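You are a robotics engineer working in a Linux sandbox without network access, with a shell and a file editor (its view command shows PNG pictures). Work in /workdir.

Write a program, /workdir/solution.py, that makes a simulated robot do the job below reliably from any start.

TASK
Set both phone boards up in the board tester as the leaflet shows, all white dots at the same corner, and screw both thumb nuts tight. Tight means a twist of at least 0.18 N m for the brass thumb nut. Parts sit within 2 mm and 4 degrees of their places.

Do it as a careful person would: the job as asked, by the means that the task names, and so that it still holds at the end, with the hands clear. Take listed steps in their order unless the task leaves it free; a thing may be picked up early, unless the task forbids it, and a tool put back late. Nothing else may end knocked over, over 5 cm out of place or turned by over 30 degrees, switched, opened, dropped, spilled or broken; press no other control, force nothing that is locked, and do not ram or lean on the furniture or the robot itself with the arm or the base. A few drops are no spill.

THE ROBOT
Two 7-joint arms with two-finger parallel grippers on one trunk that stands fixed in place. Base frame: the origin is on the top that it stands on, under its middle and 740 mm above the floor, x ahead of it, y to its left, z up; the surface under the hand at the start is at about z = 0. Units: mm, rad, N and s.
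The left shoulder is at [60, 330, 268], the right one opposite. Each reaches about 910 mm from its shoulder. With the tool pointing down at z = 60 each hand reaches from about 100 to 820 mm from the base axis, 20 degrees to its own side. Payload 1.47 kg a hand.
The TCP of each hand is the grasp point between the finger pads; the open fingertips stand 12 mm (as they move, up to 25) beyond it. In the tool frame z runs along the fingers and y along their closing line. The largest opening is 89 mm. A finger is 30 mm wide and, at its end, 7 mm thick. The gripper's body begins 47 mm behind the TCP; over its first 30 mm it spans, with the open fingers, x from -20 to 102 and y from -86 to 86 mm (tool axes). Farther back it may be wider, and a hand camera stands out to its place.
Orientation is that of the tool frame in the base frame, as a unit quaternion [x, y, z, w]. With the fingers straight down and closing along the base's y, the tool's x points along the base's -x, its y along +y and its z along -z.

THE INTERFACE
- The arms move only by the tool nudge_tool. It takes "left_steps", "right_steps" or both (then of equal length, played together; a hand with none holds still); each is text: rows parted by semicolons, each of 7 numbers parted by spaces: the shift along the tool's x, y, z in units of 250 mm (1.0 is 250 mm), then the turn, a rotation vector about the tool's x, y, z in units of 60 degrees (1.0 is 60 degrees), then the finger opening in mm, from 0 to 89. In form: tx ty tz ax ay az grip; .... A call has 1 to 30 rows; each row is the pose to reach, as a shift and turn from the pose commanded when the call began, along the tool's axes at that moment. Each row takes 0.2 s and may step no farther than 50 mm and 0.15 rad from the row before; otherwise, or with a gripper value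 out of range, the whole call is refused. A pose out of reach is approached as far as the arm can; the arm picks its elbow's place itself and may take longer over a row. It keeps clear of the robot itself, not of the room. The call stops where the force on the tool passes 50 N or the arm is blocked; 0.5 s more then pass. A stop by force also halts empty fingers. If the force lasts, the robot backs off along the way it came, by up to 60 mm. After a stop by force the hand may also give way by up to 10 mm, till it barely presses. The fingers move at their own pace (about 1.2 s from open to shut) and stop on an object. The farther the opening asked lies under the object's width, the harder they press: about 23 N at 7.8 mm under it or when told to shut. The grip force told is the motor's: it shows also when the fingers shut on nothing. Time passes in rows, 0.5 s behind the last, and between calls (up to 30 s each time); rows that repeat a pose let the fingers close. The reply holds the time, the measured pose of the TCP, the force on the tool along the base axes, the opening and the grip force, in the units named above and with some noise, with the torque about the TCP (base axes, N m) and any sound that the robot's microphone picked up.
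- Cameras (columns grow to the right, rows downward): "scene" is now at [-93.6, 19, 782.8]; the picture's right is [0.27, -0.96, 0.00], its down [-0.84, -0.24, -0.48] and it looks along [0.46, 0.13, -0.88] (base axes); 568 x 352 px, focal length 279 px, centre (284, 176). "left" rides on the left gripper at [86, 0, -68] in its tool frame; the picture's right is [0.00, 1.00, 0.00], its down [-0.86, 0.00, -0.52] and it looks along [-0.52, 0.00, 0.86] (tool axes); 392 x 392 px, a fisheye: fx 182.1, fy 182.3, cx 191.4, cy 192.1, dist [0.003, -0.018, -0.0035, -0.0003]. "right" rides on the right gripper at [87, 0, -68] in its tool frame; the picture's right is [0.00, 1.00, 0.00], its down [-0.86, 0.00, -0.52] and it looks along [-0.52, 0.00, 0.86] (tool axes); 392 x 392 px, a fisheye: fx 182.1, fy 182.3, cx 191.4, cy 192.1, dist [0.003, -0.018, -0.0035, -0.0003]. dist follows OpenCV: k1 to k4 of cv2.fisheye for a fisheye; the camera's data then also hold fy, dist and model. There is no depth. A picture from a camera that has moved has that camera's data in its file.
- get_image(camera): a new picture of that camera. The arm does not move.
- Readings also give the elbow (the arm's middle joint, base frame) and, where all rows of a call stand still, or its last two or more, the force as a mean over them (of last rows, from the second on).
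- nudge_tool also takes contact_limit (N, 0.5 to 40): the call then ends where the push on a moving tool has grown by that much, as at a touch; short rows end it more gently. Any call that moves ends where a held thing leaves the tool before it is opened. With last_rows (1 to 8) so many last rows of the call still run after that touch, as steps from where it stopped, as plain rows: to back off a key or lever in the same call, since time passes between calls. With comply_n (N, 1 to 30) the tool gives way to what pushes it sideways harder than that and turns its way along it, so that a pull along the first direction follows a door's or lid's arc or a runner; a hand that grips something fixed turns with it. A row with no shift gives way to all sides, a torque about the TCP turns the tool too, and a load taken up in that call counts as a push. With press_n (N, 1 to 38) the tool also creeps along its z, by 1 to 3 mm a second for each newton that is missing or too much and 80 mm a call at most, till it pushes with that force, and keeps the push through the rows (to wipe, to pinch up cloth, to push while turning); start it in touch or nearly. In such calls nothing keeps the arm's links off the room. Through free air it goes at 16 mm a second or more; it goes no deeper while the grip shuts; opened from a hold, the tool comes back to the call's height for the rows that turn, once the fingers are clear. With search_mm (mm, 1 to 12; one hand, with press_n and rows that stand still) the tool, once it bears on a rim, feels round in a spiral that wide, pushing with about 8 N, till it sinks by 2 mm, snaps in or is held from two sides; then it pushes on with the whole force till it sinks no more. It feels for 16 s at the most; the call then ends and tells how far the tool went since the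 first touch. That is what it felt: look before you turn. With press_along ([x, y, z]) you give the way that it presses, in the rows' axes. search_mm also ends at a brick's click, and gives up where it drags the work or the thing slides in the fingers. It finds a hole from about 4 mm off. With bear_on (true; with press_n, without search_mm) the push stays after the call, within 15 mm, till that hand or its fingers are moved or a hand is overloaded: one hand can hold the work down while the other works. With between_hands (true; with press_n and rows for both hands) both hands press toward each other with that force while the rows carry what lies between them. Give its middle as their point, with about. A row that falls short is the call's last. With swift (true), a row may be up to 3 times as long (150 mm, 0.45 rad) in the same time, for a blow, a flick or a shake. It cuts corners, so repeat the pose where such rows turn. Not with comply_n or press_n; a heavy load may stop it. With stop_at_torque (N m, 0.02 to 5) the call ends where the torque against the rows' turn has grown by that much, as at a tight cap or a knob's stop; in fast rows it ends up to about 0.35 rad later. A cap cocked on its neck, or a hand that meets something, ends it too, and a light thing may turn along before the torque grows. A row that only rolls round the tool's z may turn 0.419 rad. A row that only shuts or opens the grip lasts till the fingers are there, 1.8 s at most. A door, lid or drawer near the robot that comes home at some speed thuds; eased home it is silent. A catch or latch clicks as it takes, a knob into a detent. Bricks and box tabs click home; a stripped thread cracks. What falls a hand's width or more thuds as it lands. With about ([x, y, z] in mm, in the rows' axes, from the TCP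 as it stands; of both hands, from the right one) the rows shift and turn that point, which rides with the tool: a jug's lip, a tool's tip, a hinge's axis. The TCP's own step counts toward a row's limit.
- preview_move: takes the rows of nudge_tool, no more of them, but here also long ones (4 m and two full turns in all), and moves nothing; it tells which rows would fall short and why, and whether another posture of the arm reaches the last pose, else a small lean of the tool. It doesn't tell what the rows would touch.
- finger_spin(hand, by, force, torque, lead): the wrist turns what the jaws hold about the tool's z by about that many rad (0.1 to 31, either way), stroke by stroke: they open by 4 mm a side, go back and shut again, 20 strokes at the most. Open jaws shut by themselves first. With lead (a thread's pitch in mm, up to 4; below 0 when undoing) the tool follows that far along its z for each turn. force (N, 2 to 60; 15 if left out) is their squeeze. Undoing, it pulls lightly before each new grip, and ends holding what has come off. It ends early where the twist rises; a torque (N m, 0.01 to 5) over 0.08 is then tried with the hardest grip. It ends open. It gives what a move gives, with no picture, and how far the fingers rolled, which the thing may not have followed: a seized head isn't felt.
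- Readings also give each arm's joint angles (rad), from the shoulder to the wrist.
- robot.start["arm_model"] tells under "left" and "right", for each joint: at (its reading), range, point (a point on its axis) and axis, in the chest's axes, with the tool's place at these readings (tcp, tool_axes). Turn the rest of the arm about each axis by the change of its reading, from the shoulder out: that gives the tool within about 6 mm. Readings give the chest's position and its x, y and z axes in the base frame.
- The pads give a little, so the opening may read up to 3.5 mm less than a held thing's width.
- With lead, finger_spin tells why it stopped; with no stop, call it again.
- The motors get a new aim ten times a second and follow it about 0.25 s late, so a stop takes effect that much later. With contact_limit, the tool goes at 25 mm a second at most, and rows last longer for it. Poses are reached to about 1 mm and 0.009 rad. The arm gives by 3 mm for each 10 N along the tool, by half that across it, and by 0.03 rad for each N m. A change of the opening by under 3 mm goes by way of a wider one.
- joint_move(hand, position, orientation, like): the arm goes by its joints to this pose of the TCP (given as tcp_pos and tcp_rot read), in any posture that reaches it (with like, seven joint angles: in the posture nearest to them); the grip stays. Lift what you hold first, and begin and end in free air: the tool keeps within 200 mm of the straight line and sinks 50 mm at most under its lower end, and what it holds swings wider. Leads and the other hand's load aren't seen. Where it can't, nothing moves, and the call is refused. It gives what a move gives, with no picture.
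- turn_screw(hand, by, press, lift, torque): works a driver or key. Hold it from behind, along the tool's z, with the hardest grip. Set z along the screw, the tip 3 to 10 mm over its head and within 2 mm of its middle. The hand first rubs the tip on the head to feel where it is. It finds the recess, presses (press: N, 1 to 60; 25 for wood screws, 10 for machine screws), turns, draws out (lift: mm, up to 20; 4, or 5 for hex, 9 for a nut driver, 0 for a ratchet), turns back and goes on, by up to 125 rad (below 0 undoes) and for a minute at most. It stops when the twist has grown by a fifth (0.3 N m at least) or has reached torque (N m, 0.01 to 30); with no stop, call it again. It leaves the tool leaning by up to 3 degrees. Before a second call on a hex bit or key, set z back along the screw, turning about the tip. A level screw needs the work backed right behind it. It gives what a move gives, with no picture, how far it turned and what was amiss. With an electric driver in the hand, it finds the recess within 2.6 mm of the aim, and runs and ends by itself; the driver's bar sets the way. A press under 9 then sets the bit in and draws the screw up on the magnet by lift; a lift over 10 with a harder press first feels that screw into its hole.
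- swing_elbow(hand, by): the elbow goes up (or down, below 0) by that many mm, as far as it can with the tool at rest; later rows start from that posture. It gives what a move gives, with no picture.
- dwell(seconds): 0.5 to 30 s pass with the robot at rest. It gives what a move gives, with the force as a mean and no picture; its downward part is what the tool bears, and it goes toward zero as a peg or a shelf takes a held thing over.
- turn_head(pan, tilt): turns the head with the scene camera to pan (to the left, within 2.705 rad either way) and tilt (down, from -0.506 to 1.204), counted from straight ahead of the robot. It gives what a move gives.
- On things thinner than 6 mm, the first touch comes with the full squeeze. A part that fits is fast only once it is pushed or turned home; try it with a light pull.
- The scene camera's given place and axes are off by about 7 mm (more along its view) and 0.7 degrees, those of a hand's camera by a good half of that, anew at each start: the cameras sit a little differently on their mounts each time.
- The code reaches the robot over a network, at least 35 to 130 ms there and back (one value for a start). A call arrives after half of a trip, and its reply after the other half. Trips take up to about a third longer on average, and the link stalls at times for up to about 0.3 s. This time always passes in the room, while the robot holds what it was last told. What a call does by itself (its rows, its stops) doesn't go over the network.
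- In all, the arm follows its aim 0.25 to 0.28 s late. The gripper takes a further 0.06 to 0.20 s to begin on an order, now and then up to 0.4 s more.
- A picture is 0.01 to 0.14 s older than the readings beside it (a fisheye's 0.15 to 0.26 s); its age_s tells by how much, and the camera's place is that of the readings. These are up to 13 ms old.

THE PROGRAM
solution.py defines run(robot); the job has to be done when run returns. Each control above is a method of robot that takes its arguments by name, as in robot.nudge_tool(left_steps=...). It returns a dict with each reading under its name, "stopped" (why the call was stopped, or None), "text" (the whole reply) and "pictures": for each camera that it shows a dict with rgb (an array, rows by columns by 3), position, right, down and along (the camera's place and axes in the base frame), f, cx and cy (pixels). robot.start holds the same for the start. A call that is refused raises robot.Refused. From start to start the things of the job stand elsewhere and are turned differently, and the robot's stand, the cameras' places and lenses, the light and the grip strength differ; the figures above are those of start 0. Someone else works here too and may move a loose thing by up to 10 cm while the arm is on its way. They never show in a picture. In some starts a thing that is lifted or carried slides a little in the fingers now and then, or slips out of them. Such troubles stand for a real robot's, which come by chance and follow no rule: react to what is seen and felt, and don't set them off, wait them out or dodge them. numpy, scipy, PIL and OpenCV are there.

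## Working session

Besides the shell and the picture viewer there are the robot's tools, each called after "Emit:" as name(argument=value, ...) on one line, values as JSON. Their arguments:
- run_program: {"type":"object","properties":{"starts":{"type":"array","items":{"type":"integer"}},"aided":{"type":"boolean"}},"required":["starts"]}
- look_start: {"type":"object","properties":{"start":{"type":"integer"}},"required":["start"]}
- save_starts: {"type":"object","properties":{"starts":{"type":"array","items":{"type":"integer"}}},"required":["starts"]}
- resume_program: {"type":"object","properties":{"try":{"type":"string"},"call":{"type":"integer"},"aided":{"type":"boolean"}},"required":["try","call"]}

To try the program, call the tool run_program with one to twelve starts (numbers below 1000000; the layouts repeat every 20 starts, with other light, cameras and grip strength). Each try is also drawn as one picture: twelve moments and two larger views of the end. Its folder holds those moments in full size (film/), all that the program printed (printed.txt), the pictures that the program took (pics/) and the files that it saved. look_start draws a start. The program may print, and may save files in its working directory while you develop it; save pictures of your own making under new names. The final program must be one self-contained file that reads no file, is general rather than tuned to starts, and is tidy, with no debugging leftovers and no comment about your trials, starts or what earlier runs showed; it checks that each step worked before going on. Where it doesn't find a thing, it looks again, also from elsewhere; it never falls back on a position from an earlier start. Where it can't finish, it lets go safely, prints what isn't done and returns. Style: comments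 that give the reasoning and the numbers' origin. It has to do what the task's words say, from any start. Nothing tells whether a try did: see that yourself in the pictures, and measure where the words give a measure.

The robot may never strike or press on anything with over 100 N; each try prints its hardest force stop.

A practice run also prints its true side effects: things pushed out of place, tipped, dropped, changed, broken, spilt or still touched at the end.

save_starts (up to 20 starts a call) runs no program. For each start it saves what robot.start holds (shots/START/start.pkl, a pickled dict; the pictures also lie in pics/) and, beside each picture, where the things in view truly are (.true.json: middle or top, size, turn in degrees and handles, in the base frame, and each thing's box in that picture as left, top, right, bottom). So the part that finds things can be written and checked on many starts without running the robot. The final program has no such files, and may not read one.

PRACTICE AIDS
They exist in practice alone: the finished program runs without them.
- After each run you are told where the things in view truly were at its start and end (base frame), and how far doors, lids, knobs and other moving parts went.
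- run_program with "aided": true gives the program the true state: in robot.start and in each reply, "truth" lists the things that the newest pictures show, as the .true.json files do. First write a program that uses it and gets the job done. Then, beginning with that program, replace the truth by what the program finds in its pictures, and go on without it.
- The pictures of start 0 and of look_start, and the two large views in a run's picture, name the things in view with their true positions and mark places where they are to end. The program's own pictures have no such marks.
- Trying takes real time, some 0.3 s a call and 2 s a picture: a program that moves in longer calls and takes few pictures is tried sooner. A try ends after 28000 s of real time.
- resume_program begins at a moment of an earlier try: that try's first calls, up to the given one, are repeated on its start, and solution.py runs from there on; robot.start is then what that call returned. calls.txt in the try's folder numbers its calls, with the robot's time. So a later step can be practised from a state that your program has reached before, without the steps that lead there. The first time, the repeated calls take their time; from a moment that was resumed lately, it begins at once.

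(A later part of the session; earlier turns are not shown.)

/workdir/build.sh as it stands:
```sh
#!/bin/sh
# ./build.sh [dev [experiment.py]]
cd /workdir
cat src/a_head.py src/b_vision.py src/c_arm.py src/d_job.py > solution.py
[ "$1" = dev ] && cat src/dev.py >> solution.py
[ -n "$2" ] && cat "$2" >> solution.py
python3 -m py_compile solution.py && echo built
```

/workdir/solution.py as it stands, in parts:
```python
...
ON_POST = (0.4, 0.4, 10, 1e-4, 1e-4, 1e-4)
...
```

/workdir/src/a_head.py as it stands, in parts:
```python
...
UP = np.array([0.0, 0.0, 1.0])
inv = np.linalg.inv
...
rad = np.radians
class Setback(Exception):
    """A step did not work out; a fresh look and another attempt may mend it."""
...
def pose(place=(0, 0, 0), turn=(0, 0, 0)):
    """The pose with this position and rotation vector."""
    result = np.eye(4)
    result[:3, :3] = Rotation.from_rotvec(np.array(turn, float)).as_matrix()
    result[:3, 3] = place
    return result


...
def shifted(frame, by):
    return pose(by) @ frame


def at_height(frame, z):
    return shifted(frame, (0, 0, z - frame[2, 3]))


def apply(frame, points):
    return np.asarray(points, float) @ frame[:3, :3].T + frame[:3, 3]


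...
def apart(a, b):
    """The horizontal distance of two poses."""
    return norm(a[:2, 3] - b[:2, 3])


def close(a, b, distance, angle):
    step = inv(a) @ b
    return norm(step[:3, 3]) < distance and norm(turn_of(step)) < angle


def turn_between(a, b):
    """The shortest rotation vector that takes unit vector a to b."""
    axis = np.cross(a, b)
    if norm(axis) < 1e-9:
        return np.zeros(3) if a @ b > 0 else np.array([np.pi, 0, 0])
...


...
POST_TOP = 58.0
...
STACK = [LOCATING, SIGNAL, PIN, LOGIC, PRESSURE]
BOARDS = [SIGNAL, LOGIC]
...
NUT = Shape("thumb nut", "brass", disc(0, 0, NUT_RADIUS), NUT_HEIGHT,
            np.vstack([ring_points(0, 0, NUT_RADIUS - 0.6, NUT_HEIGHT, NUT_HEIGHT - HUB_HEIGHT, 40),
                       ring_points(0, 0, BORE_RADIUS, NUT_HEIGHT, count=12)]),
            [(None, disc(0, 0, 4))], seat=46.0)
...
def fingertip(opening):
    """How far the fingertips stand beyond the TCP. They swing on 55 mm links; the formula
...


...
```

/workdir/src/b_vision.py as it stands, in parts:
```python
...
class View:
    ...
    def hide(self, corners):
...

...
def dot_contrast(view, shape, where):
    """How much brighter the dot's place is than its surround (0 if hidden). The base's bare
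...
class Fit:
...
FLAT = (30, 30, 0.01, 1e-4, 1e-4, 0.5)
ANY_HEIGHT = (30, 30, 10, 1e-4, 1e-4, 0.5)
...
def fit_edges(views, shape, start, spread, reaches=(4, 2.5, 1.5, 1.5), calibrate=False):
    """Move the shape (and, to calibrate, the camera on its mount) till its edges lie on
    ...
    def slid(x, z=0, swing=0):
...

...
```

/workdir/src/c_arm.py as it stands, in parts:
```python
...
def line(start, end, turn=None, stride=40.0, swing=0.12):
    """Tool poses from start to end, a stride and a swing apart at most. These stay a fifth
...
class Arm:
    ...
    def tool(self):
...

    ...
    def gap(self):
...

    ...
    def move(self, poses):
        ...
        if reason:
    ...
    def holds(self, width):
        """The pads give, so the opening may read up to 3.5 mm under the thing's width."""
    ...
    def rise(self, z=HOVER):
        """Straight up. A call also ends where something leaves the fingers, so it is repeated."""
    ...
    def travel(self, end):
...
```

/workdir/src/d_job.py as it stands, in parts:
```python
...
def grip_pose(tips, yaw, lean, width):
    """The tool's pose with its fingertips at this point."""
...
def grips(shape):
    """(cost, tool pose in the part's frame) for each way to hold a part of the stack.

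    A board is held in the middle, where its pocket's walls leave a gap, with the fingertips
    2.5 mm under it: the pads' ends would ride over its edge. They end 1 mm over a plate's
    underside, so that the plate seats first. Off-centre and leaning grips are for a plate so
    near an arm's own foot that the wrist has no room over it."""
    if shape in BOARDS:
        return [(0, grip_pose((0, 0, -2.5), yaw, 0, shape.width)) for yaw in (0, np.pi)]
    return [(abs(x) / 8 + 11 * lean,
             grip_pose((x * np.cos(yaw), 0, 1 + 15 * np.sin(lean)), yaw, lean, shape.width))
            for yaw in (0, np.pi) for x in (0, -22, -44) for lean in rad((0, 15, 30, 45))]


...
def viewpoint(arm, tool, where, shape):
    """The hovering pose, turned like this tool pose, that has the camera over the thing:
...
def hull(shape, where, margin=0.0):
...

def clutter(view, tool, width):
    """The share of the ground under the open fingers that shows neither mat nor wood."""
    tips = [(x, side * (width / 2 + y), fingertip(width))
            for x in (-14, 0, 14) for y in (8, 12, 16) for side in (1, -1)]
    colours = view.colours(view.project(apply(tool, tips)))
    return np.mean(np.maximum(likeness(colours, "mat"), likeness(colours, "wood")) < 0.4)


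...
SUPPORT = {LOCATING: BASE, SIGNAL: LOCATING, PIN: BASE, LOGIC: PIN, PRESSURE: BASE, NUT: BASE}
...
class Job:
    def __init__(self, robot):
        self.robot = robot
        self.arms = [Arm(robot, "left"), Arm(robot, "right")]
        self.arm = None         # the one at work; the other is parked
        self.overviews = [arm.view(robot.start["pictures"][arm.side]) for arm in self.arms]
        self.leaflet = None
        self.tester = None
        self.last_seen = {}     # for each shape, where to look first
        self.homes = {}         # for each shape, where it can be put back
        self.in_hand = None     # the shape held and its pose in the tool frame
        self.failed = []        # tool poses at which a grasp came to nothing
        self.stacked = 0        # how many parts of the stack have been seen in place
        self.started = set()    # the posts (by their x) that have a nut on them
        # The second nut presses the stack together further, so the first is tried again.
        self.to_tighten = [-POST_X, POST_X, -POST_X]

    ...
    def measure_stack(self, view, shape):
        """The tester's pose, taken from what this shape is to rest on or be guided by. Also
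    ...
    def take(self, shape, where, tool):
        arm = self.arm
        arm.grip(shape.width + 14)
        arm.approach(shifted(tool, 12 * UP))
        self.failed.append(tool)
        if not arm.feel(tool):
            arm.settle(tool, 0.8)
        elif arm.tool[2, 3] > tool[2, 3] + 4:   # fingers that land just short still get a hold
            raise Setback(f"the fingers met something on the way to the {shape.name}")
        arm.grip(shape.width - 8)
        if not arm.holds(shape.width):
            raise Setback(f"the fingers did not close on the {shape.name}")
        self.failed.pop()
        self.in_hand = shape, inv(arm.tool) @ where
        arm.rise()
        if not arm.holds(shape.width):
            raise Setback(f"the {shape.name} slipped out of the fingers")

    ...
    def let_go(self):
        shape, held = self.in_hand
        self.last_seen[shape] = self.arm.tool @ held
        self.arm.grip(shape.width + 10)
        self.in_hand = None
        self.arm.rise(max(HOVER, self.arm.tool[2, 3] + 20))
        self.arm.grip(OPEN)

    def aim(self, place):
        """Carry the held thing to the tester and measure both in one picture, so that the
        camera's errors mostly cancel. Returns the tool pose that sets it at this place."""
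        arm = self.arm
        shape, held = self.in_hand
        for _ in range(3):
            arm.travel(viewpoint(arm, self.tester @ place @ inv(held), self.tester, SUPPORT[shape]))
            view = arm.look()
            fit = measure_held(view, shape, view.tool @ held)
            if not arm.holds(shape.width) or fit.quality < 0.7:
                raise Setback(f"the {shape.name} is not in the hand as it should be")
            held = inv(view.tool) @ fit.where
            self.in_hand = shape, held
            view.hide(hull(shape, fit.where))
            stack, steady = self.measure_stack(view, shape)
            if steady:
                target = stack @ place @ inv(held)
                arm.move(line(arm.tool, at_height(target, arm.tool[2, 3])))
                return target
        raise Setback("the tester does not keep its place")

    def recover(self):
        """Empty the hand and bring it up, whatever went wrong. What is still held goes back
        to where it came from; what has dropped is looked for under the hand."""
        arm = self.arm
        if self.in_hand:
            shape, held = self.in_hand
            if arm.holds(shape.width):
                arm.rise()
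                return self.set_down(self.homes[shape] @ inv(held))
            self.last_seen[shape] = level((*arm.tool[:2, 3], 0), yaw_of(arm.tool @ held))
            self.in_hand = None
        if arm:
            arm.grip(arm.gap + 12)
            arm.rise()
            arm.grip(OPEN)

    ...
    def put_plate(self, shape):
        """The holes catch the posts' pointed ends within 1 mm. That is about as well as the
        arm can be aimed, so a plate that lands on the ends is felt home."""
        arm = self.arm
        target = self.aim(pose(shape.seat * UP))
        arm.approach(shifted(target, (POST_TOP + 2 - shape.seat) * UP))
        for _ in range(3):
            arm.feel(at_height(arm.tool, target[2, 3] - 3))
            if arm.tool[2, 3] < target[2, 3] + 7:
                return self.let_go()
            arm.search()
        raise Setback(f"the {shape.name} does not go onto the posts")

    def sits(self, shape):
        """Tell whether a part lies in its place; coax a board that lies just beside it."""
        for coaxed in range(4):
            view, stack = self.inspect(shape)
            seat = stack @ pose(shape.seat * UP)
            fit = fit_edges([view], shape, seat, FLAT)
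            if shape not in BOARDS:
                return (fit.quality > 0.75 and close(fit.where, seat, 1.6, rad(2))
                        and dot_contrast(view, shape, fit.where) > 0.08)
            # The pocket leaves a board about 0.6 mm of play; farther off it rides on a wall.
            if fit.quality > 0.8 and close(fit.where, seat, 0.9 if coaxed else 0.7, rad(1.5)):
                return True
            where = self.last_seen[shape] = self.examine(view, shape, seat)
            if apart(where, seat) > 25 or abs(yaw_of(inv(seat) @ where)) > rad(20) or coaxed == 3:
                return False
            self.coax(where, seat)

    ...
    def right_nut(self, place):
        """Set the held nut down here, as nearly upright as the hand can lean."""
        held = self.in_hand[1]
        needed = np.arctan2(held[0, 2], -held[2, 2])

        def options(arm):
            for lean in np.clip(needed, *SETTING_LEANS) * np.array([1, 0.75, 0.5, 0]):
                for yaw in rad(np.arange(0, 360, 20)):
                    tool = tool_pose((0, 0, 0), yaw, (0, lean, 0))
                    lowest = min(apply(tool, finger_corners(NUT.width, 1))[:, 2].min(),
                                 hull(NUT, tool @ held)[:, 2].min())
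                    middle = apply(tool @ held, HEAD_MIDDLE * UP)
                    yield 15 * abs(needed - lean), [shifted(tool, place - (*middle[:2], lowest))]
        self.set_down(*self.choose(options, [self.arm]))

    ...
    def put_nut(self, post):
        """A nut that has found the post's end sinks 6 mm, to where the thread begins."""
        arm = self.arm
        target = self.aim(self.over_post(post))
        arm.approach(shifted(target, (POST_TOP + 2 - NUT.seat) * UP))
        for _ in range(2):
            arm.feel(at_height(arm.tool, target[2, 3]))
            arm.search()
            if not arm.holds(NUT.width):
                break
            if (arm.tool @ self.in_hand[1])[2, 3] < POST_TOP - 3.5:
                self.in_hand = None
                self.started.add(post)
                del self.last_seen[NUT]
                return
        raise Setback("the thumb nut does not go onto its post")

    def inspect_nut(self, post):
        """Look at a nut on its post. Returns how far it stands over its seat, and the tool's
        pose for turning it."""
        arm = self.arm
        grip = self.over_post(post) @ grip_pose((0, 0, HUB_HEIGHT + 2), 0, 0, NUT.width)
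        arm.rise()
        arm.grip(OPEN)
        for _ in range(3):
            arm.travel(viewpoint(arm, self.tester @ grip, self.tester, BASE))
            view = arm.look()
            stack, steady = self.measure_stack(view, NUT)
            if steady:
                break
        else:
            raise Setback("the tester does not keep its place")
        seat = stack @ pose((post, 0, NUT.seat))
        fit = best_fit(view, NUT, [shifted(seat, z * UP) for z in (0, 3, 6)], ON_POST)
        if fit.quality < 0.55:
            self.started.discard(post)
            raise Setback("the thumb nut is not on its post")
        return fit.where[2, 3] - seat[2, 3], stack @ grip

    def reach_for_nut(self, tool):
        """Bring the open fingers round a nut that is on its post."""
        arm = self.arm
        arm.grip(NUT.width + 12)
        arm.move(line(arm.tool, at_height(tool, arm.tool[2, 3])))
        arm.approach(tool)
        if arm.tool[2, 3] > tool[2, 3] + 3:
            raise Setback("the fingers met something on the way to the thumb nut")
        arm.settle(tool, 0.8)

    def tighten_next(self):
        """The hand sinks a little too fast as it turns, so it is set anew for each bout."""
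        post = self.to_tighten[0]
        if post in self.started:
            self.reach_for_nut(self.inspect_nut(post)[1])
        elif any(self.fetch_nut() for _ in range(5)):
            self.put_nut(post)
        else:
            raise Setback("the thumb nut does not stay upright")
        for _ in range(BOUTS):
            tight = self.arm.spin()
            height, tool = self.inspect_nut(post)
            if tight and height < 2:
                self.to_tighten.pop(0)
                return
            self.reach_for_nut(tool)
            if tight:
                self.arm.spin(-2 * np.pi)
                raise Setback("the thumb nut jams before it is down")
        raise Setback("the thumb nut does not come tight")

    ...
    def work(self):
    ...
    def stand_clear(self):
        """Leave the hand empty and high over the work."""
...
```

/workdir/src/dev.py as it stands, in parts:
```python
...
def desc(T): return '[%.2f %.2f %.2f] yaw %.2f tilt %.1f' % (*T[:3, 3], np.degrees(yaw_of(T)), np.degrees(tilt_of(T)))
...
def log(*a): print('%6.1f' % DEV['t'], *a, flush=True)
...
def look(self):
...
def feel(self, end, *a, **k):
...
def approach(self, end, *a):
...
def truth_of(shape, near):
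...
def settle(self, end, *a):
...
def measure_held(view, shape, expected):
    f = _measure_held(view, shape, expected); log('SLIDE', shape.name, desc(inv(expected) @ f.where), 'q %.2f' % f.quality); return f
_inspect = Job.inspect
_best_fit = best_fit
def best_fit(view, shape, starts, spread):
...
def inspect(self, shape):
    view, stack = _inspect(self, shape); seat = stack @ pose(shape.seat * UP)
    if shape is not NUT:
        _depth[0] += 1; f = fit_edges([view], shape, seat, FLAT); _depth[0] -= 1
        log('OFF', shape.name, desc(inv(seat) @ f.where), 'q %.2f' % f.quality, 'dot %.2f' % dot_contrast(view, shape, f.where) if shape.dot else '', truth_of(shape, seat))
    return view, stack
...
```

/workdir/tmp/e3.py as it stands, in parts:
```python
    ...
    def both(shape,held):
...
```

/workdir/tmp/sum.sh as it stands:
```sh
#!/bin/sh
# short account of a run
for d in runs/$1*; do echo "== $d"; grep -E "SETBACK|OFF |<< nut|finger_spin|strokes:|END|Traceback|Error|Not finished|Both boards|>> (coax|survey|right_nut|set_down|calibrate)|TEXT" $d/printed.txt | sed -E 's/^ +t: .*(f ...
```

View /workdir/start0/pics/000_left.png

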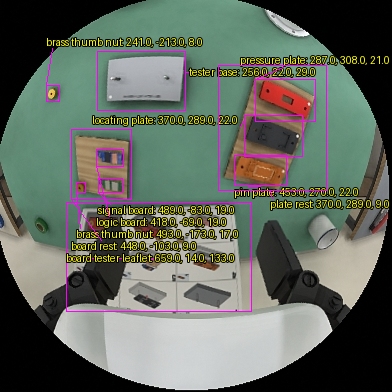

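```bash
cd /workdir && cp src/d_job.py tmp/d_job_016.py && python3 - <<'EOF'
s=open('src/d_job.py').read()
def rep(a,b,n=1):
    global s
    assert s.count(a)==n,(s.count(a),a)
    s=s.replace(a,b)
rep('''    A board is held in the middle, where its pocket's walls leave a gap, with the fingertips
    2.5 mm under it: the pads' ends would ride over its edge. They end 1 mm over a plate's
    underside, so that the plate seats first. Off-centre and leaning grips are for a plate so
    near an arm's own foot that the wrist has no room over it."""
    if shape in BOARDS:
        return [(0, grip_pose((0, 0, -2.5), yaw, 0, shape.width)) for yaw in (0, np.pi)]
    return [(abs(x) / 8 + 11 * lean,
             grip_pose((x * np.cos(yaw), 0, 1 + 15 * np.sin(lean)), yaw, lean, shape.width))
            for yaw in (0, np.pi) for x in (0, -22, -44) for lean in rad((0, 15, 30, 45))]
''','''    The fingertips go 2.5 mm under the part, which would roll out from between the pads' very
    ends; the stack has 3 mm between its layers. A board is held in the middle, where its
    pocket's walls leave a gap. Off-centre and leaning grips are for a plate so near an arm's
    own foot that the wrist has no room over it; there a finger's lower corner goes 5 mm under."""
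    def grip(yaw, x=0, lean=0):
        z = 15 * np.sin(lean) - 5 if lean else -2.5
        return abs(x) / 8 + 11 * lean, grip_pose((x * np.cos(yaw), 0, z), yaw, lean, shape.width)

    if shape in BOARDS:
        return [grip(0), grip(np.pi)]
    return [grip(yaw, x, lean)
            for yaw in (0, np.pi) for x in (0, -22, -44) for lean in rad((0, 15, 30, 45))]
''')
rep('''def clutter(view, tool, width):''','''def between_pads(shape, held):
    """A thing's pose in the tool frame once the pads have squared and centred it."""
    held = held.copy()
    if shape is not NUT:
        square = turn_between(held[:3, 1], np.array([0, np.sign(held[1, 1]), 0]))
        held[:3, :3] = pose(turn=square)[:3, :3] @ held[:3, :3]
    return shifted(held, (0, -apply(held, shape.top / 2 * UP)[1], 0))


@dataclass
class Load:
    """What a hand holds. The camera shows a held thing up to 2.5 mm from where it is, so its
    pose is taken from before the grasp, and the pictures only tell how far it has slid."""
    shape: Shape
    held: np.ndarray    # its pose in the tool frame
    seen: np.ndarray    # the same as the last picture showed it

    def see(self, view):
        """Take note of where a picture shows it; returns the fit."""
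        fit = measure_held(view, self.shape, view.tool @ self.seen)
        if fit.quality > 0.7:
            self.seen = inv(view.tool) @ fit.where
        return fit


def clutter(view, tool, width):''')
rep('''        self.in_hand = None     # the shape held and its pose in the tool frame
''','''        self.load = None
''')
rep('''        arm.grip(shape.width + 14)
        arm.approach(shifted(tool, 12 * UP))
        self.failed.append(tool)
        if not arm.feel(tool):
            arm.settle(tool, 0.8)
        elif arm.tool[2, 3] > tool[2, 3] + 4:   # fingers that land just short still get a hold
            raise Setback(f"the fingers met something on the way to the {shape.name}")
        arm.grip(shape.width - 8)
        if not arm.holds(shape.width):
            raise Setback(f"the fingers did not close on the {shape.name}")
        self.failed.pop()
        self.in_hand = shape, inv(arm.tool) @ where
        arm.rise()
''','''        arm.grip(shape.width + 10)
        arm.approach(shifted(tool, 12 * UP))
        self.failed.append(tool)
        # The fingertips reach farther as they close, and must not press on the ground then
        # and drag it along. So they feel for it that much deeper first.
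        lowest = shifted(tool, (fingertip(arm.opening) - fingertip(shape.width)) * UP)
        short = max(arm.tool[2, 3] - lowest[2, 3], 0) if arm.feel(lowest) else 0
        if short > np.clip(shape.top, 3.5, 6.5):
            raise Setback(f"the fingers met something on the way to the {shape.name}")
        arm.settle(shifted(tool, short * UP), 0.8)
        arm.grip(shape.width - 8)
        if not arm.holds(shape.width):
            raise Setback(f"the fingers did not close on the {shape.name}")
        self.failed.pop()
        held = between_pads(shape, inv(arm.tool) @ where)
        load = self.load = Load(shape, held, held)
        load.see(arm.look())
        if not close(load.seen, held, 3.5, 0.1):    # it was not where it had been measured
            load.held = load.seen
        arm.rise()
''')
rep('''        shape, held = self.in_hand
        self.last_seen[shape] = self.arm.tool @ held
        self.arm.grip(shape.width + 10)
        self.in_hand = None
''','''        self.last_seen[self.load.shape] = self.arm.tool @ self.load.held
        self.arm.grip(self.load.shape.width + 10)
        self.load = None
''')
rep('''        """Carry the held thing to the tester and measure both in one picture, so that the
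        camera's errors mostly cancel. Returns the tool pose that sets it at this place."""
        arm = self.arm
        shape, held = self.in_hand
        for _ in range(3):
            arm.travel(viewpoint(arm, self.tester @ place @ inv(held), self.tester, SUPPORT[shape]))
            view = arm.look()
            fit = measure_held(view, shape, view.tool @ held)
            if not arm.holds(shape.width) or fit.quality < 0.7:
                raise Setback(f"the {shape.name} is not in the hand as it should be")
            held = inv(view.tool) @ fit.where
            self.in_hand = shape, held
            view.hide(hull(shape, fit.where))
            stack, steady = self.measure_stack(view, shape)
            if steady:
                target = stack @ place @ inv(held)
''','''        """Carry the held thing to the tester and measure both. The tester is seen just as the
        thing was before the grasp, so the camera's errors mostly cancel. Returns the tool
        pose that sets the thing at this place."""
        arm, load, shape = self.arm, self.load, self.load.shape
        for _ in range(3):
            target = self.tester @ place @ inv(load.held)
            arm.travel(viewpoint(arm, target, self.tester, SUPPORT[shape]))
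            view, before = arm.look(), load.seen
            fit = load.see(view)
            if not arm.holds(shape.width) or fit.quality <= 0.7:
                raise Setback(f"the {shape.name} is not in the hand as it should be")
            load.held = load.seen @ inv(before) @ load.held
            view.hide(hull(shape, fit.where))
            stack, steady = self.measure_stack(view, shape)
            if steady:
                target = stack @ place @ inv(load.held)
''')
rep('''        if self.in_hand:
            shape, held = self.in_hand
            if arm.holds''','''        if self.load:
            shape, held = self.load.shape, self.load.held
            if arm.holds''')
rep('''            self.in_hand = None
        if arm:''','''            self.load = None
        if arm:''')
rep('''        arm can be aimed, so a plate that lands on the ends is felt home."""''','''        arm can be aimed, so a plate that lands on the ends is felt home. The fingertips land
        up to 5 mm before it does; it slides down the rest of the way."""''')
rep('''target[2, 3] + 7:
                return self.let_go()''','''target[2, 3] + 9:
                return self.let_go()''')
rep('''            fit = fit_edges([view], shape, seat, FLAT)
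            if shape not in BOARDS:
                return (fit.quality > 0.75 and close(fit.where, seat, 1.6, rad(2))
                        and dot_contrast(view, shape, fit.where) > 0.08)
            # The pocket leaves a board about 0.6 mm of play; farther off it rides on a wall.
            if fit.quality > 0.8 and''','''            if shape not in BOARDS:     # the posts leave a plate no other place so near
                fit = fit_edges([view], shape, seat, ANY_HEIGHT)
                return (fit.good and close(at_height(fit.where, seat[2, 3]), seat, 2, rad(2.5))
                        and abs(fit.where[2, 3] - seat[2, 3]) < 4
                        and dot_contrast(view, shape, fit.where) > 0.08)
            # The pocket leaves a board about 0.6 mm of play; farther off it rides on a wall.
            fit = fit_edges([view], shape, seat, FLAT)
            if fit.quality > 0.75 and''')
rep("held = self.in_hand[1]","held = self.load.held")
rep("(arm.tool @ self.in_hand[1])[2, 3] < POST_TOP - 3.5:\n                self.in_hand = None","(arm.tool @ self.load.held)[2, 3] < POST_TOP - 3.5:\n                self.load = None")
rep('''        """Look at a nut on its post. Returns how far it stands over its seat, and the tool's
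        pose for turning it."""''','''        """Look at a nut on its post from above and, with the hand over it, from the side.
        Returns how far it stands over its seat, and the tool's pose for turning it."""''')
rep('''        seat = stack @ pose((post, 0, NUT.seat))
        fit = best_fit(view, NUT, [shifted(seat, z * UP) for z in (0, 3, 6)], ON_POST)
        if fit.quality < 0.55:
            self.started.discard(post)
            raise Setback("the thumb nut is not on its post")
        return fit.where[2, 3] - seat[2, 3], stack @ grip
''','''        arm.move(line(arm.tool, at_height(stack @ grip, arm.tool[2, 3])))
        seats = [self.tester @ pose((post, 0, NUT.seat + z)) for z in (0, 3, 6)]
        fit = best_fit([view, arm.look()], NUT, seats, ANY_HEIGHT)
        if fit.quality < 0.55 or apart(fit.where, seats[0]) > 4:
            self.started.discard(post)
            raise Setback("the thumb nut is not on its post")
        return fit.where[2, 3] - NUT.seat, self.tester @ grip
''')
rep('''        arm.grip(NUT.width + 12)
        arm.move(line(arm.tool, at_height(tool, arm.tool[2, 3])))
''','''        arm.grip(NUT.width + 12)
''')
rep("if tight and height < 2:","if tight and height < 3:")
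assert 'in_hand' not in s
open('src/d_job.py','w').write(s)
d=open('src/dev.py').read()
d=d.replace('''_inspect = Job.inspect''','''_see = Load.see
def see(self, view):
    f = _see(self, view); T = view.tool @ self.held
    log('   held says', desc(T), 'picture', desc(f.where), truth_of(self.shape, T)); return f
Load.see = see
_inspect = Job.inspect''')
d=d.replace("f = fit_edges([view], shape, seat, FLAT); _depth","f = fit_edges([view], shape, seat, FLAT if shape in BOARDS else ANY_HEIGHT); _depth")
open('src/dev.py','w').write(d)
EOF
cat > tmp/e6.py <<'EOF'
def experiment(robot):
    # stack only
    job = Job(robot)
    step = job.step
    def short():
        if job.stacked == len(STACK): job.to_tighten = []
        else: step()
    job.step = short
    try: job.work(); print('Both boards (stack only)')
    except Unfinished as reason: print('Not finished', reason)
    finally: job.stand_clear()
EOF
./build.sh dev tmp/e6.py; awk 'length>100' src/[a-d]*.py
```

```text
built
def desc(T): return '[%.2f %.2f %.2f] yaw %.2f tilt %.1f' % (*T[:3, 3], np.degrees(yaw_of(T)), np.degrees(tilt_of(T)))
    return '[%.1f %.1f %.1f] yaw %.1f lean %s' % (*T[:3, 3], np.degrees(y), np.degrees(l[:2]).round(1))
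                h = kw['hand']; log('#%d' % s.calls, 'ELBOW', rep[h + '_elbow'], rep[h + '_tcp_pos'], rep[h + '_joint angles'], rep['stopped'])
                log('#%d' % s.calls, name, kw, '\n      ' + ' | '.join(l for l in rep['text'].split('\n') if not l.startswith(('chest', 'head', 'right' if kw['hand'] == 'left' else 'left'))))
                extra = [l for l in rep['text'].split('\n') if not l.startswith(('chest', 'head', 'right', 'left', 't:'))]
                if extra and not (len(extra) == 1 and 'changed by as much' in extra[0]): log('#%d' % s.calls, 'TEXT', extra)
    pickle.dump(dict(pic=v.lens, mount=self.mount, correction=self.correction, gap=self.gap, truth=DEV['truth']), open('v_%03d.pkl' % v.n, 'wb'))
    log('#%d' % self.robot.calls, 'look', v.n, self.side, tdesc(v.tool), 'j7 %.0f' % np.degrees(self.reading('joint angles')[6]), 'elbow z %.0f' % self.reading('elbow')[2])
    log('#%d' % self.robot.calls, '  feel from', start[:3, 3] - end[:3, 3], 'TOUCH' if r else 'free', 'miss', self.tool[:3, 3] - end[:3, 3], 'rot', np.degrees(turn_of(self.tool @ inv(end))), 'z %.1f' % self.tool[2, 3], 'F', self.reading('wrist_force'), 'gap', self.gap)
    log('#%d' % self.robot.calls, '  approach in %d calls' % (self.robot.calls - c), 'miss', self.tool[:3, 3] - end[:3, 3], 'rot', np.degrees(turn_of(self.tool @ inv(end))))
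    _grip(self, o); log('  grip %.1f' % o, 'gap', self.gap, 'force', self.reading('finger_force'), 'F', self.reading('wrist_force'), 'z %.1f' % self.tool[2, 3])
                log('  ', name, sh.name, desc(r.where), 'q %.2f n %d' % (r.quality, r.count), truth_of(sh, r.where), ('corr %s %s' % (r.correction[:3, 3], np.degrees(turn_of(r.correction)))) if k.get('calibrate') else '')
                log('  ', name, desc(r[0]), 'axis', r[0][:3, 2], 'misfit %.4f' % r[1], truth_of(NUT, r[0]))
    f = _measure_held(view, shape, expected); log('SLIDE', shape.name, desc(inv(expected) @ f.where), 'q %.2f' % f.quality); return f
        _depth[0] += 1; f = fit_edges([view], shape, seat, FLAT if shape in BOARDS else ANY_HEIGHT); _depth[0] -= 1
        log('OFF', shape.name, desc(inv(seat) @ f.where), 'q %.2f' % f.quality, 'dot %.2f' % dot_contrast(view, shape, f.where) if shape.dot else '', truth_of(shape, seat))
        log('>>', name, *[x.name if isinstance(x, Shape) else x if np.ndim(x) == 0 and not isinstance(x, (View, list)) else '' for x in a if not isinstance(x, list)])
for _n in ('survey', 'calibrate', 'take', 'set_down', 'recover', 'coax', 'sits', 'right_nut', 'free_spot', 'fetch_nut', 'put_nut', 'inspect_nut', 'reach_for_nut', 'park'): traced(_n)
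```

Emit:
run_program(starts=[17,15,16,3], aided=true)

```text
start 17: the program ran to its end; ended at 357 s after 366 calls; force stops 0; side effects: none; picture: runs/017_start17/film.png
truly, at the start (base frame, mm): tester base middle [336.0, 132.0, 29.0], turned -118.0 degrees; locating plate middle [287.0, 378.0, 22.0], turned -97.0 degrees; signal board middle [362.0, -43.0, 19.0], turned -95.0 degrees; pin plate middle [372.0, 368.0, 22.0], turned -97.0 degrees; logic board middle [290.0, -36.0, 19.0], turned -95.0 degrees; pressure plate middle [203.0, 388.0, 21.0], turned -97.0 degrees; brass thumb nut middle [388.0, -151.0, 12.0], turned 118.0 degrees; brass thumb nut middle [405.0, -82.0, 12.0], turned -87.0 degrees; board tester leaflet middle [559.0, 51.0, 133.0], turned -95.0 degrees; board rest middle [324.0, -68.0, 9.0], turned -95.0 degrees; insulating tape middle [610.0, -350.0, 10.0], turned -90.0 degrees; plate rest middle [287.0, 378.0, 9.0], turned -97.0 degrees
truly, at the end (base frame, mm): tester base middle [335.0, 133.0, 29.0], turned -119.0 degrees; locating plate middle [335.0, 132.0, 25.0], turned -119.0 degrees; pin plate middle [335.0, 133.0, 34.0], turned -118.0 degrees; logic board middle [335.0, 133.0, 37.0], turned -118.0 degrees; pressure plate middle [335.0, 132.0, 42.0], turned -118.0 degrees; brass thumb nut middle [388.0, -151.0, 12.0], turned 118.0 degrees; brass thumb nut middle [405.0, -82.0, 12.0], turned -87.0 degrees; board rest middle [324.0, -68.0, 9.0], turned -95.0 degrees; board tester leaflet middle [559.0, 51.0, 133.0], turned -95.0 degrees; plate rest middle [287.0, 378.0, 9.0], turned -97.0 degrees; insulating tape middle [610.0, -350.0, 10.0], turned -90.0 degrees
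p 89.0 gap 88.7 force 0.0 F [0.3, 0.8, -0.2] z 100.5
 356.8 END real 447 s, calls 366, looks 31



.............................................................................................................................................................................................................................................................................................................................................................................................................................................................................................................................................................................................................................................................................................................................................................................................................................................................................................................................................................................................................................................................................................................................................................................................................................................................................................................................................................................................................................................................................................................................................................................................................................................................................................................................................................................................................................................................................................................................................................................................................................................................................................................................................................................................................................................................................................................................................................................................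...................................................................................................

start 15: the program ran to its end; ended at 328 s after 316 calls; force stops 0; side effects: none; picture: runs/017_start15/film.png
truly, at the start (base frame, mm): tester base middle [299.0, 172.0, 29.0], turned -88.0 degrees; locating plate middle [290.0, 372.0, 22.0], turned -90.0 degrees; signal board middle [320.0, -9.0, 19.0], turned -108.0 degrees; pin plate middle [375.0, 372.0, 22.0], turned -90.0 degrees; logic board middle [251.0, 13.0, 19.0], turned -108.0 degrees; pressure plate middle [205.0, 372.0, 21.0], turned -90.0 degrees; brass thumb nut middle [342.0, -158.0, 8.0], turned -129.0 degrees; brass thumb nut middle [343.0, -91.0, 12.0], turned -95.0 degrees; board tester leaflet middle [577.0, 202.0, 133.0], turned -80.0 degrees; board rest middle [277.0, -25.0, 9.0], turned -108.0 degrees; plate rest middle [290.0, 372.0, 9.0], turned -90.0 degrees; insulating tape middle [610.0, -350.0, 10.0], turned -90.0 degrees
truly, at the end (base frame, mm): tester base middle [299.0, 172.0, 29.0], turned -88.0 degrees; locating plate middle [299.0, 172.0, 25.0], turned -88.0 degrees; signal board middle [365.0, 205.0, 2.0], turned -97.0 degrees; pin plate middle [375.0, 372.0, 22.0], turned -90.0 degrees; logic board middle [251.0, 13.0, 19.0], turned -108.0 degrees; pressure plate middle [205.0, 372.0, 21.0], turned -90.0 degrees; brass thumb nut middle [342.0, -158.0, 8.0], turned -129.0 degrees; brass thumb nut middle [343.0, -91.0, 12.0], turned -95.0 degrees; plate rest middle [290.0, 372.0, 9.0], turned -90.0 degrees; board tester leaflet middle [577.0, 202.0, 133.0], turned -80.0 degrees; board rest middle [277.0, -25.0, 9.0], turned -108.0 degrees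; insulating tape middle [610.0, -350.0, 10.0], turned -90.0 degrees
 89.0 gap 88.8 force 0.1 F [-0.7, -0.2, 0.7] z 100.4
 327.7 END real 407 s, calls 316, looks 38



........................................................................................................................................................................................................................................................................................................................................................................................................................................................................................................................................................................................................................................................................................................................................................................................................................................................................................................................................................................................................................................................................................................................................................................................................................................................................................................................................................................................................................................................................................................................................................................................................................................................................................................................................................................................................................................................................................................................................................................................................................................................................................................................................................................................................................................................................................................................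........................................................................................................................................................................

start 16: the program ran to its end; ended at 427 s after 404 calls; force stops 0; side effects: none; picture: runs/017_start16/film.png
truly, at the start (base frame, mm): tester base middle [241.0, 188.0, 29.0], turned 151.0 degrees; locating plate middle [302.0, 395.0, 22.0], turned -87.0 degrees; signal board middle [385.0, 42.0, 19.0], turned -85.0 degrees; pin plate middle [387.0, 400.0, 22.0], turned -87.0 degrees; logic board middle [313.0, 36.0, 19.0], turned -85.0 degrees; pressure plate middle [217.0, 391.0, 21.0], turned -87.0 degrees; brass thumb nut middle [301.0, -102.0, 8.0], turned 37.0 degrees; brass thumb nut middle [469.0, -78.0, 8.0], turned 34.0 degrees; board rest middle [352.0, 11.0, 9.0], turned -85.0 degrees; board tester leaflet middle [586.0, 255.0, 133.0], turned -94.0 degrees; plate rest middle [302.0, 395.0, 9.0], turned -87.0 degrees
truly, at the end (base frame, mm): tester base middle [237.0, 190.0, 29.0], turned 151.0 degrees; locating plate middle [237.0, 190.0, 25.0], turned 151.0 degrees; pin plate middle [237.0, 190.0, 34.0], turned 151.0 degrees; logic board middle [237.0, 191.0, 37.0], turned 151.0 degrees; pressure plate middle [237.0, 190.0, 42.0], turned 151.0 degrees; brass thumb nut middle [301.0, -102.0, 8.0], turned 37.0 degrees; brass thumb nut middle [469.0, -78.0, 8.0], turned 34.0 degrees; plate rest middle [302.0, 395.0, 9.0], turned -87.0 degrees; board rest middle [352.0, 11.0, 9.0], turned -85.0 degrees; board tester leaflet middle [586.0, 255.0, 133.0], turned -94.0 degrees
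p 89.0 gap 88.6 force 0.1 F [-0.4, -0.4, 0.1] z 99.8
 426.7 END real 546 s, calls 404, looks 35



.............................................................................................................................................................................................................................................................................................................................................................................................................................................................................................................................................................................................................................................................................................................................................................................................................................................................................................................................................................................................................................................................................................................................................................................................................................................................................................................................................................................................................................................................................................................................................................................................................................................................................................................................................................................................................................................................................................................................................................................................................................................................................................................................................................................................................................................................................................................................................................................................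...................................................................................................

start 3: the program ran to its end; ended at 269 s after 246 calls; force stops 0; side effects: none; picture: runs/017_start3/film.png
truly, at the start (base frame, mm): tester base middle [267.0, 104.0, 29.0], turned -160.0 degrees; locating plate middle [347.0, 304.0, 22.0], turned -106.0 degrees; signal board middle [359.0, -56.0, 19.0], turned -82.0 degrees; pin plate middle [429.0, 281.0, 22.0], turned -106.0 degrees; logic board middle [288.0, -66.0, 19.0], turned -82.0 degrees; pressure plate middle [265.0, 327.0, 21.0], turned -106.0 degrees; brass thumb nut middle [340.0, -150.0, 17.0], turned -162.0 degrees; brass thumb nut middle [493.0, -182.0, 8.0], turned 103.0 degrees; board rest middle [328.0, -89.0, 9.0], turned -82.0 degrees; board tester leaflet middle [633.0, 71.0, 133.0], turned -93.0 degrees; plate rest middle [347.0, 304.0, 9.0], turned -106.0 degrees
truly, at the end (base frame, mm): tester base middle [268.0, 104.0, 29.0], turned -160.0 degrees; locating plate middle [268.0, 104.0, 25.0], turned -160.0 degrees; pin plate middle [268.0, 104.0, 34.0], turned -160.0 degrees; logic board middle [267.0, 104.0, 37.0], turned -160.0 degrees; pressure plate middle [267.0, 104.0, 42.0], turned -160.0 degrees; brass thumb nut middle [340.0, -150.0, 17.0], turned -162.0 degrees; brass thumb nut middle [493.0, -182.0, 8.0], turned 103.0 degrees; plate rest middle [347.0, 304.0, 9.0], turned -106.0 degrees; board rest middle [328.0, -89.0, 9.0], turned -82.0 degrees; board tester leaflet middle [633.0, 71.0, 133.0], turned -93.0 degrees
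rip 89.0 gap 88.4 force 0.0 F [0.7, 0.5, 0.5] z 99.5
 268.9 END real 338 s, calls 246, looks 24



.............................................................................................................................................................................................................................................................................................................................................................................................................................................................................................................................................................................................................................................................................................................................................................................................................................................................................................................................................................................................................................................................................................................................................................................................................................................................................................................................................................................................................................................................................................................................................................................................................................................................................................................................................................................................................................................................................................................................................................................................................................................................................................................................................................................................................................................................................................................................................................................................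...................................................................................................
```

```bash
cd /workdir && tmp/sum.sh 017 190
```

```text
== runs/017_start15
   0.0 >> calibrate
  80.5 #68 TEXT ['the left tool went since the first touch: [-1.1, 0.8, -36.8]', 'stopped in row 2 (left hand): it sank and bears again, or is held from two sides; the commanded pose is now 
  87.8 OFF locating plate [0.44 0.29 0.31] yaw 0.16 tilt 0.0 q 0.90 dot 0.64 T [299.0, 172.0] yaw -88.0 tilt 0 z [20.0, 29.0]
 115.3 #102 TEXT ['stopped in row 10 (left hand): the held thing left the tool; the commanded pose is now the measured one']
 115.3 SETBACK the left arm stopped: stopped in row 10 (left hand): the held thing left the tool; the commanded pose is now the measured one
 132.7 >> calibrate
 168.2 SETBACK no hand can get there
 178.9 SETBACK the signal board is not where it was seen
 191.7 SETBACK the signal board is not where it was seen
 191.7 >> survey -0.8
 245.9 SETBACK the signal board is not where it was seen
 285.4 SETBACK the signal board is not where it was seen
 285.4 >> survey 0.8
 317.1 SETBACK no hand can get there
 321.9 SETBACK the signal board is not where it was seen
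Not finished the signal board was not found within reach
 327.7 END real 407 s, calls 316, looks 38
== runs/017_start16
   0.0 >> calibrate
  92.7 #68 TEXT ['the left tool went since the first touch: [-2.9, 2.5, 0.3]']
  99.8 OFF locating plate [0.47 -0.08 -2.25] yaw 0.02 tilt 0.0 q 0.92 dot 0.72 T [238.0, 190.0] yaw 151.0 tilt 0 z [20.0, 29.0]
 132.3 SETBACK the signal board is not in the hand as it should be
 132.3 >> set_down 
 186.8 OFF signal board [-0.55 -0.13 -0.00] yaw 0.48 tilt 0.0 q 0.99  T [239.0, 190.0] yaw 152.0 tilt 0 z [26.0, 29.0]
 246.2 #199 TEXT ['the left tool went since the first touch: [-1.1, -0.1, -1.1]', 'stopped in row 2 (left hand): it sank and bears again, or is held from two sides; the commanded pose is now
 253.4 OFF pin plate [0.20 -0.10 -0.19] yaw 0.40 tilt 0.0 q 0.84 dot 0.74 T [237.0, 190.0] yaw 151.0 tilt 0 z [29.0, 38.0]
 301.8 OFF logic board [-0.79 0.20 0.00] yaw 0.50 tilt 0.0 q 0.80  T [237.0, 190.0] yaw 151.0 tilt 0 z [35.0, 38.0]
 301.8 >> coax  
 321.1 OFF logic board [-0.16 0.06 0.00] yaw -0.37 tilt 0.0 q 0.74  T [236.0, 191.0] yaw 151.0 tilt 0 z [35.0, 38.0]
 321.1 >> coax  
 339.3 OFF logic board [-0.22 -0.23 0.00] yaw -0.55 tilt 0.0 q 0.86  T [236.0, 191.0] yaw 151.0 tilt 0 z [35.0, 38.0]
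 344.6 >> calibrate
 410.5 #391 TEXT ['the left tool went since the first touch: [-2.9, 0.5, -19.6]', 'stopped in row 2 (left hand): it sank and bears again, or is held from two sides; the commanded pose is now
 423.1 OFF pressure plate [0.24 -0.05 -0.37] yaw -0.01 tilt 0.0 q 0.80 dot 0.82 T [237.0, 190.0] yaw 151.0 tilt 0 z [38.0, 46.0]
Both boards (stack only)
 426.7 END real 546 s, calls 404, looks 35
== runs/017_start17
   0.0 >> calibrate
  70.6 #62 TEXT ['the left tool went since the first touch: [-1.6, 1.9, -34.4]', 'stopped in row 2 (left hand): it sank and bears again, or is held from two sides; the commanded pose is now 
  77.9 OFF locating plate [0.30 0.03 0.55] yaw -0.11 tilt 0.0 q 0.91 dot 0.75 T [336.0, 132.0] yaw -118.0 tilt 0 z [20.0, 29.0]
 121.2 OFF signal board [-0.07 -0.33 0.00] yaw -0.24 tilt 0.0 q 0.97  T [335.0, 132.0] yaw -118.0 tilt 0 z [26.0, 29.0]
 160.8 #150 TEXT ['the left tool went since the first touch: [-1.9, 0.1, -0.7]', 'stopped in row 2 (left hand): it sank and bears again, or is held from two sides; the commanded pose is now 
 168.1 OFF pin plate [0.22 0.08 1.16] yaw 0.46 tilt 0.0 q 0.94 dot 0.74 T [335.0, 133.0] yaw -118.0 tilt 0 z [29.0, 38.0]
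 217.7 OFF logic board [-0.41 0.00 0.00] yaw 0.35 tilt 0.0 q 0.74  T [335.0, 132.0] yaw -118.0 tilt 0 z [35.0, 38.0]
 217.7 >> coax  
 236.1 OFF logic board [-0.15 -0.22 0.00] yaw 0.03 tilt 0.0 q 0.79  T [335.0, 133.0] yaw -118.0 tilt 0 z [35.0, 38.0]
 258.3 #253 TEXT ['stopped in row 9 (left hand): the held thing left the tool; the commanded pose is now the measured one']
 258.3 SETBACK the left arm stopped: stopped in row 9 (left hand): the held thing left the tool; the commanded pose is now the measured one
 263.8 SETBACK the pressure plate is not where it was seen
 283.0 SETBACK the fingers met something on the way to the pressure plate
 306.5 SETBACK the fingers met something on the way to the pressure plate
 344.8 #353 TEXT ['the left tool went since the first touch: [-0.3, 0.3, -17.9]', 'stopped in row 2 (left hand): it sank and bears again, or is held from two sides; the commanded pose is now
 353.3 OFF pressure plate [0.01 -0.16 1.67] yaw 0.20 tilt 0.0 q 0.90 dot 0.81 T [335.0, 132.0] yaw -118.0 tilt 0 z [38.0, 46.0]
Both boards (stack only)
 356.8 END real 447 s, calls 366, looks 31
== runs/017_start3
   0.0 >> calibrate
  67.1 #57 TEXT ['the left tool went since the first touch: [-3.0, 1.4, -34.7]', 'stopped in row 2 (left hand): it sank and bears again, or is held from two sides; the commanded pose is now 
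  74.6 OFF locating plate [0.70 -0.17 0.11] yaw 0.05 tilt 0.0 q 0.88 dot 0.76 T [267.0, 104.0] yaw -160.0 tilt 0 z [20.0, 29.0]
 124.3 OFF signal board [-0.26 -0.02 0.00] yaw -0.20 tilt 0.0 q 0.99  T [267.0, 105.0] yaw -160.0 tilt 0 z [26.0, 29.0]
 163.5 #147 TEXT ['the left tool went since the first touch: [-2.3, 2.0, -28.4]', 'stopped in row 2 (left hand): it sank and bears again, or is held from two sides; the commanded pose is now
 171.3 OFF pin plate [0.25 0.31 1.26] yaw -0.09 tilt 0.0 q 0.91 dot 0.71 T [268.0, 104.0] yaw -160.0 tilt 0 z [29.0, 38.0]
 220.1 OFF logic board [-0.12 -0.47 0.00] yaw 0.81 tilt 0.0 q 0.82  T [268.0, 104.0] yaw -160.0 tilt 0 z [35.0, 38.0]
 256.6 #234 TEXT ['the left tool went since the first touch: [-1.7, 0.8, -18.3]', 'stopped in row 2 (left hand): it sank and bears again, or is held from two sides; the commanded pose is now
 265.0 OFF pressure plate [0.62 -0.24 1.21] yaw 0.04 tilt 0.0 q 0.83 dot 0.80 T [267.0, 104.0] yaw -160.0 tilt 0 z [38.0, 46.0]
Both boards (stack only)
 268.9 END real 338 s, calls 246, looks 24
```

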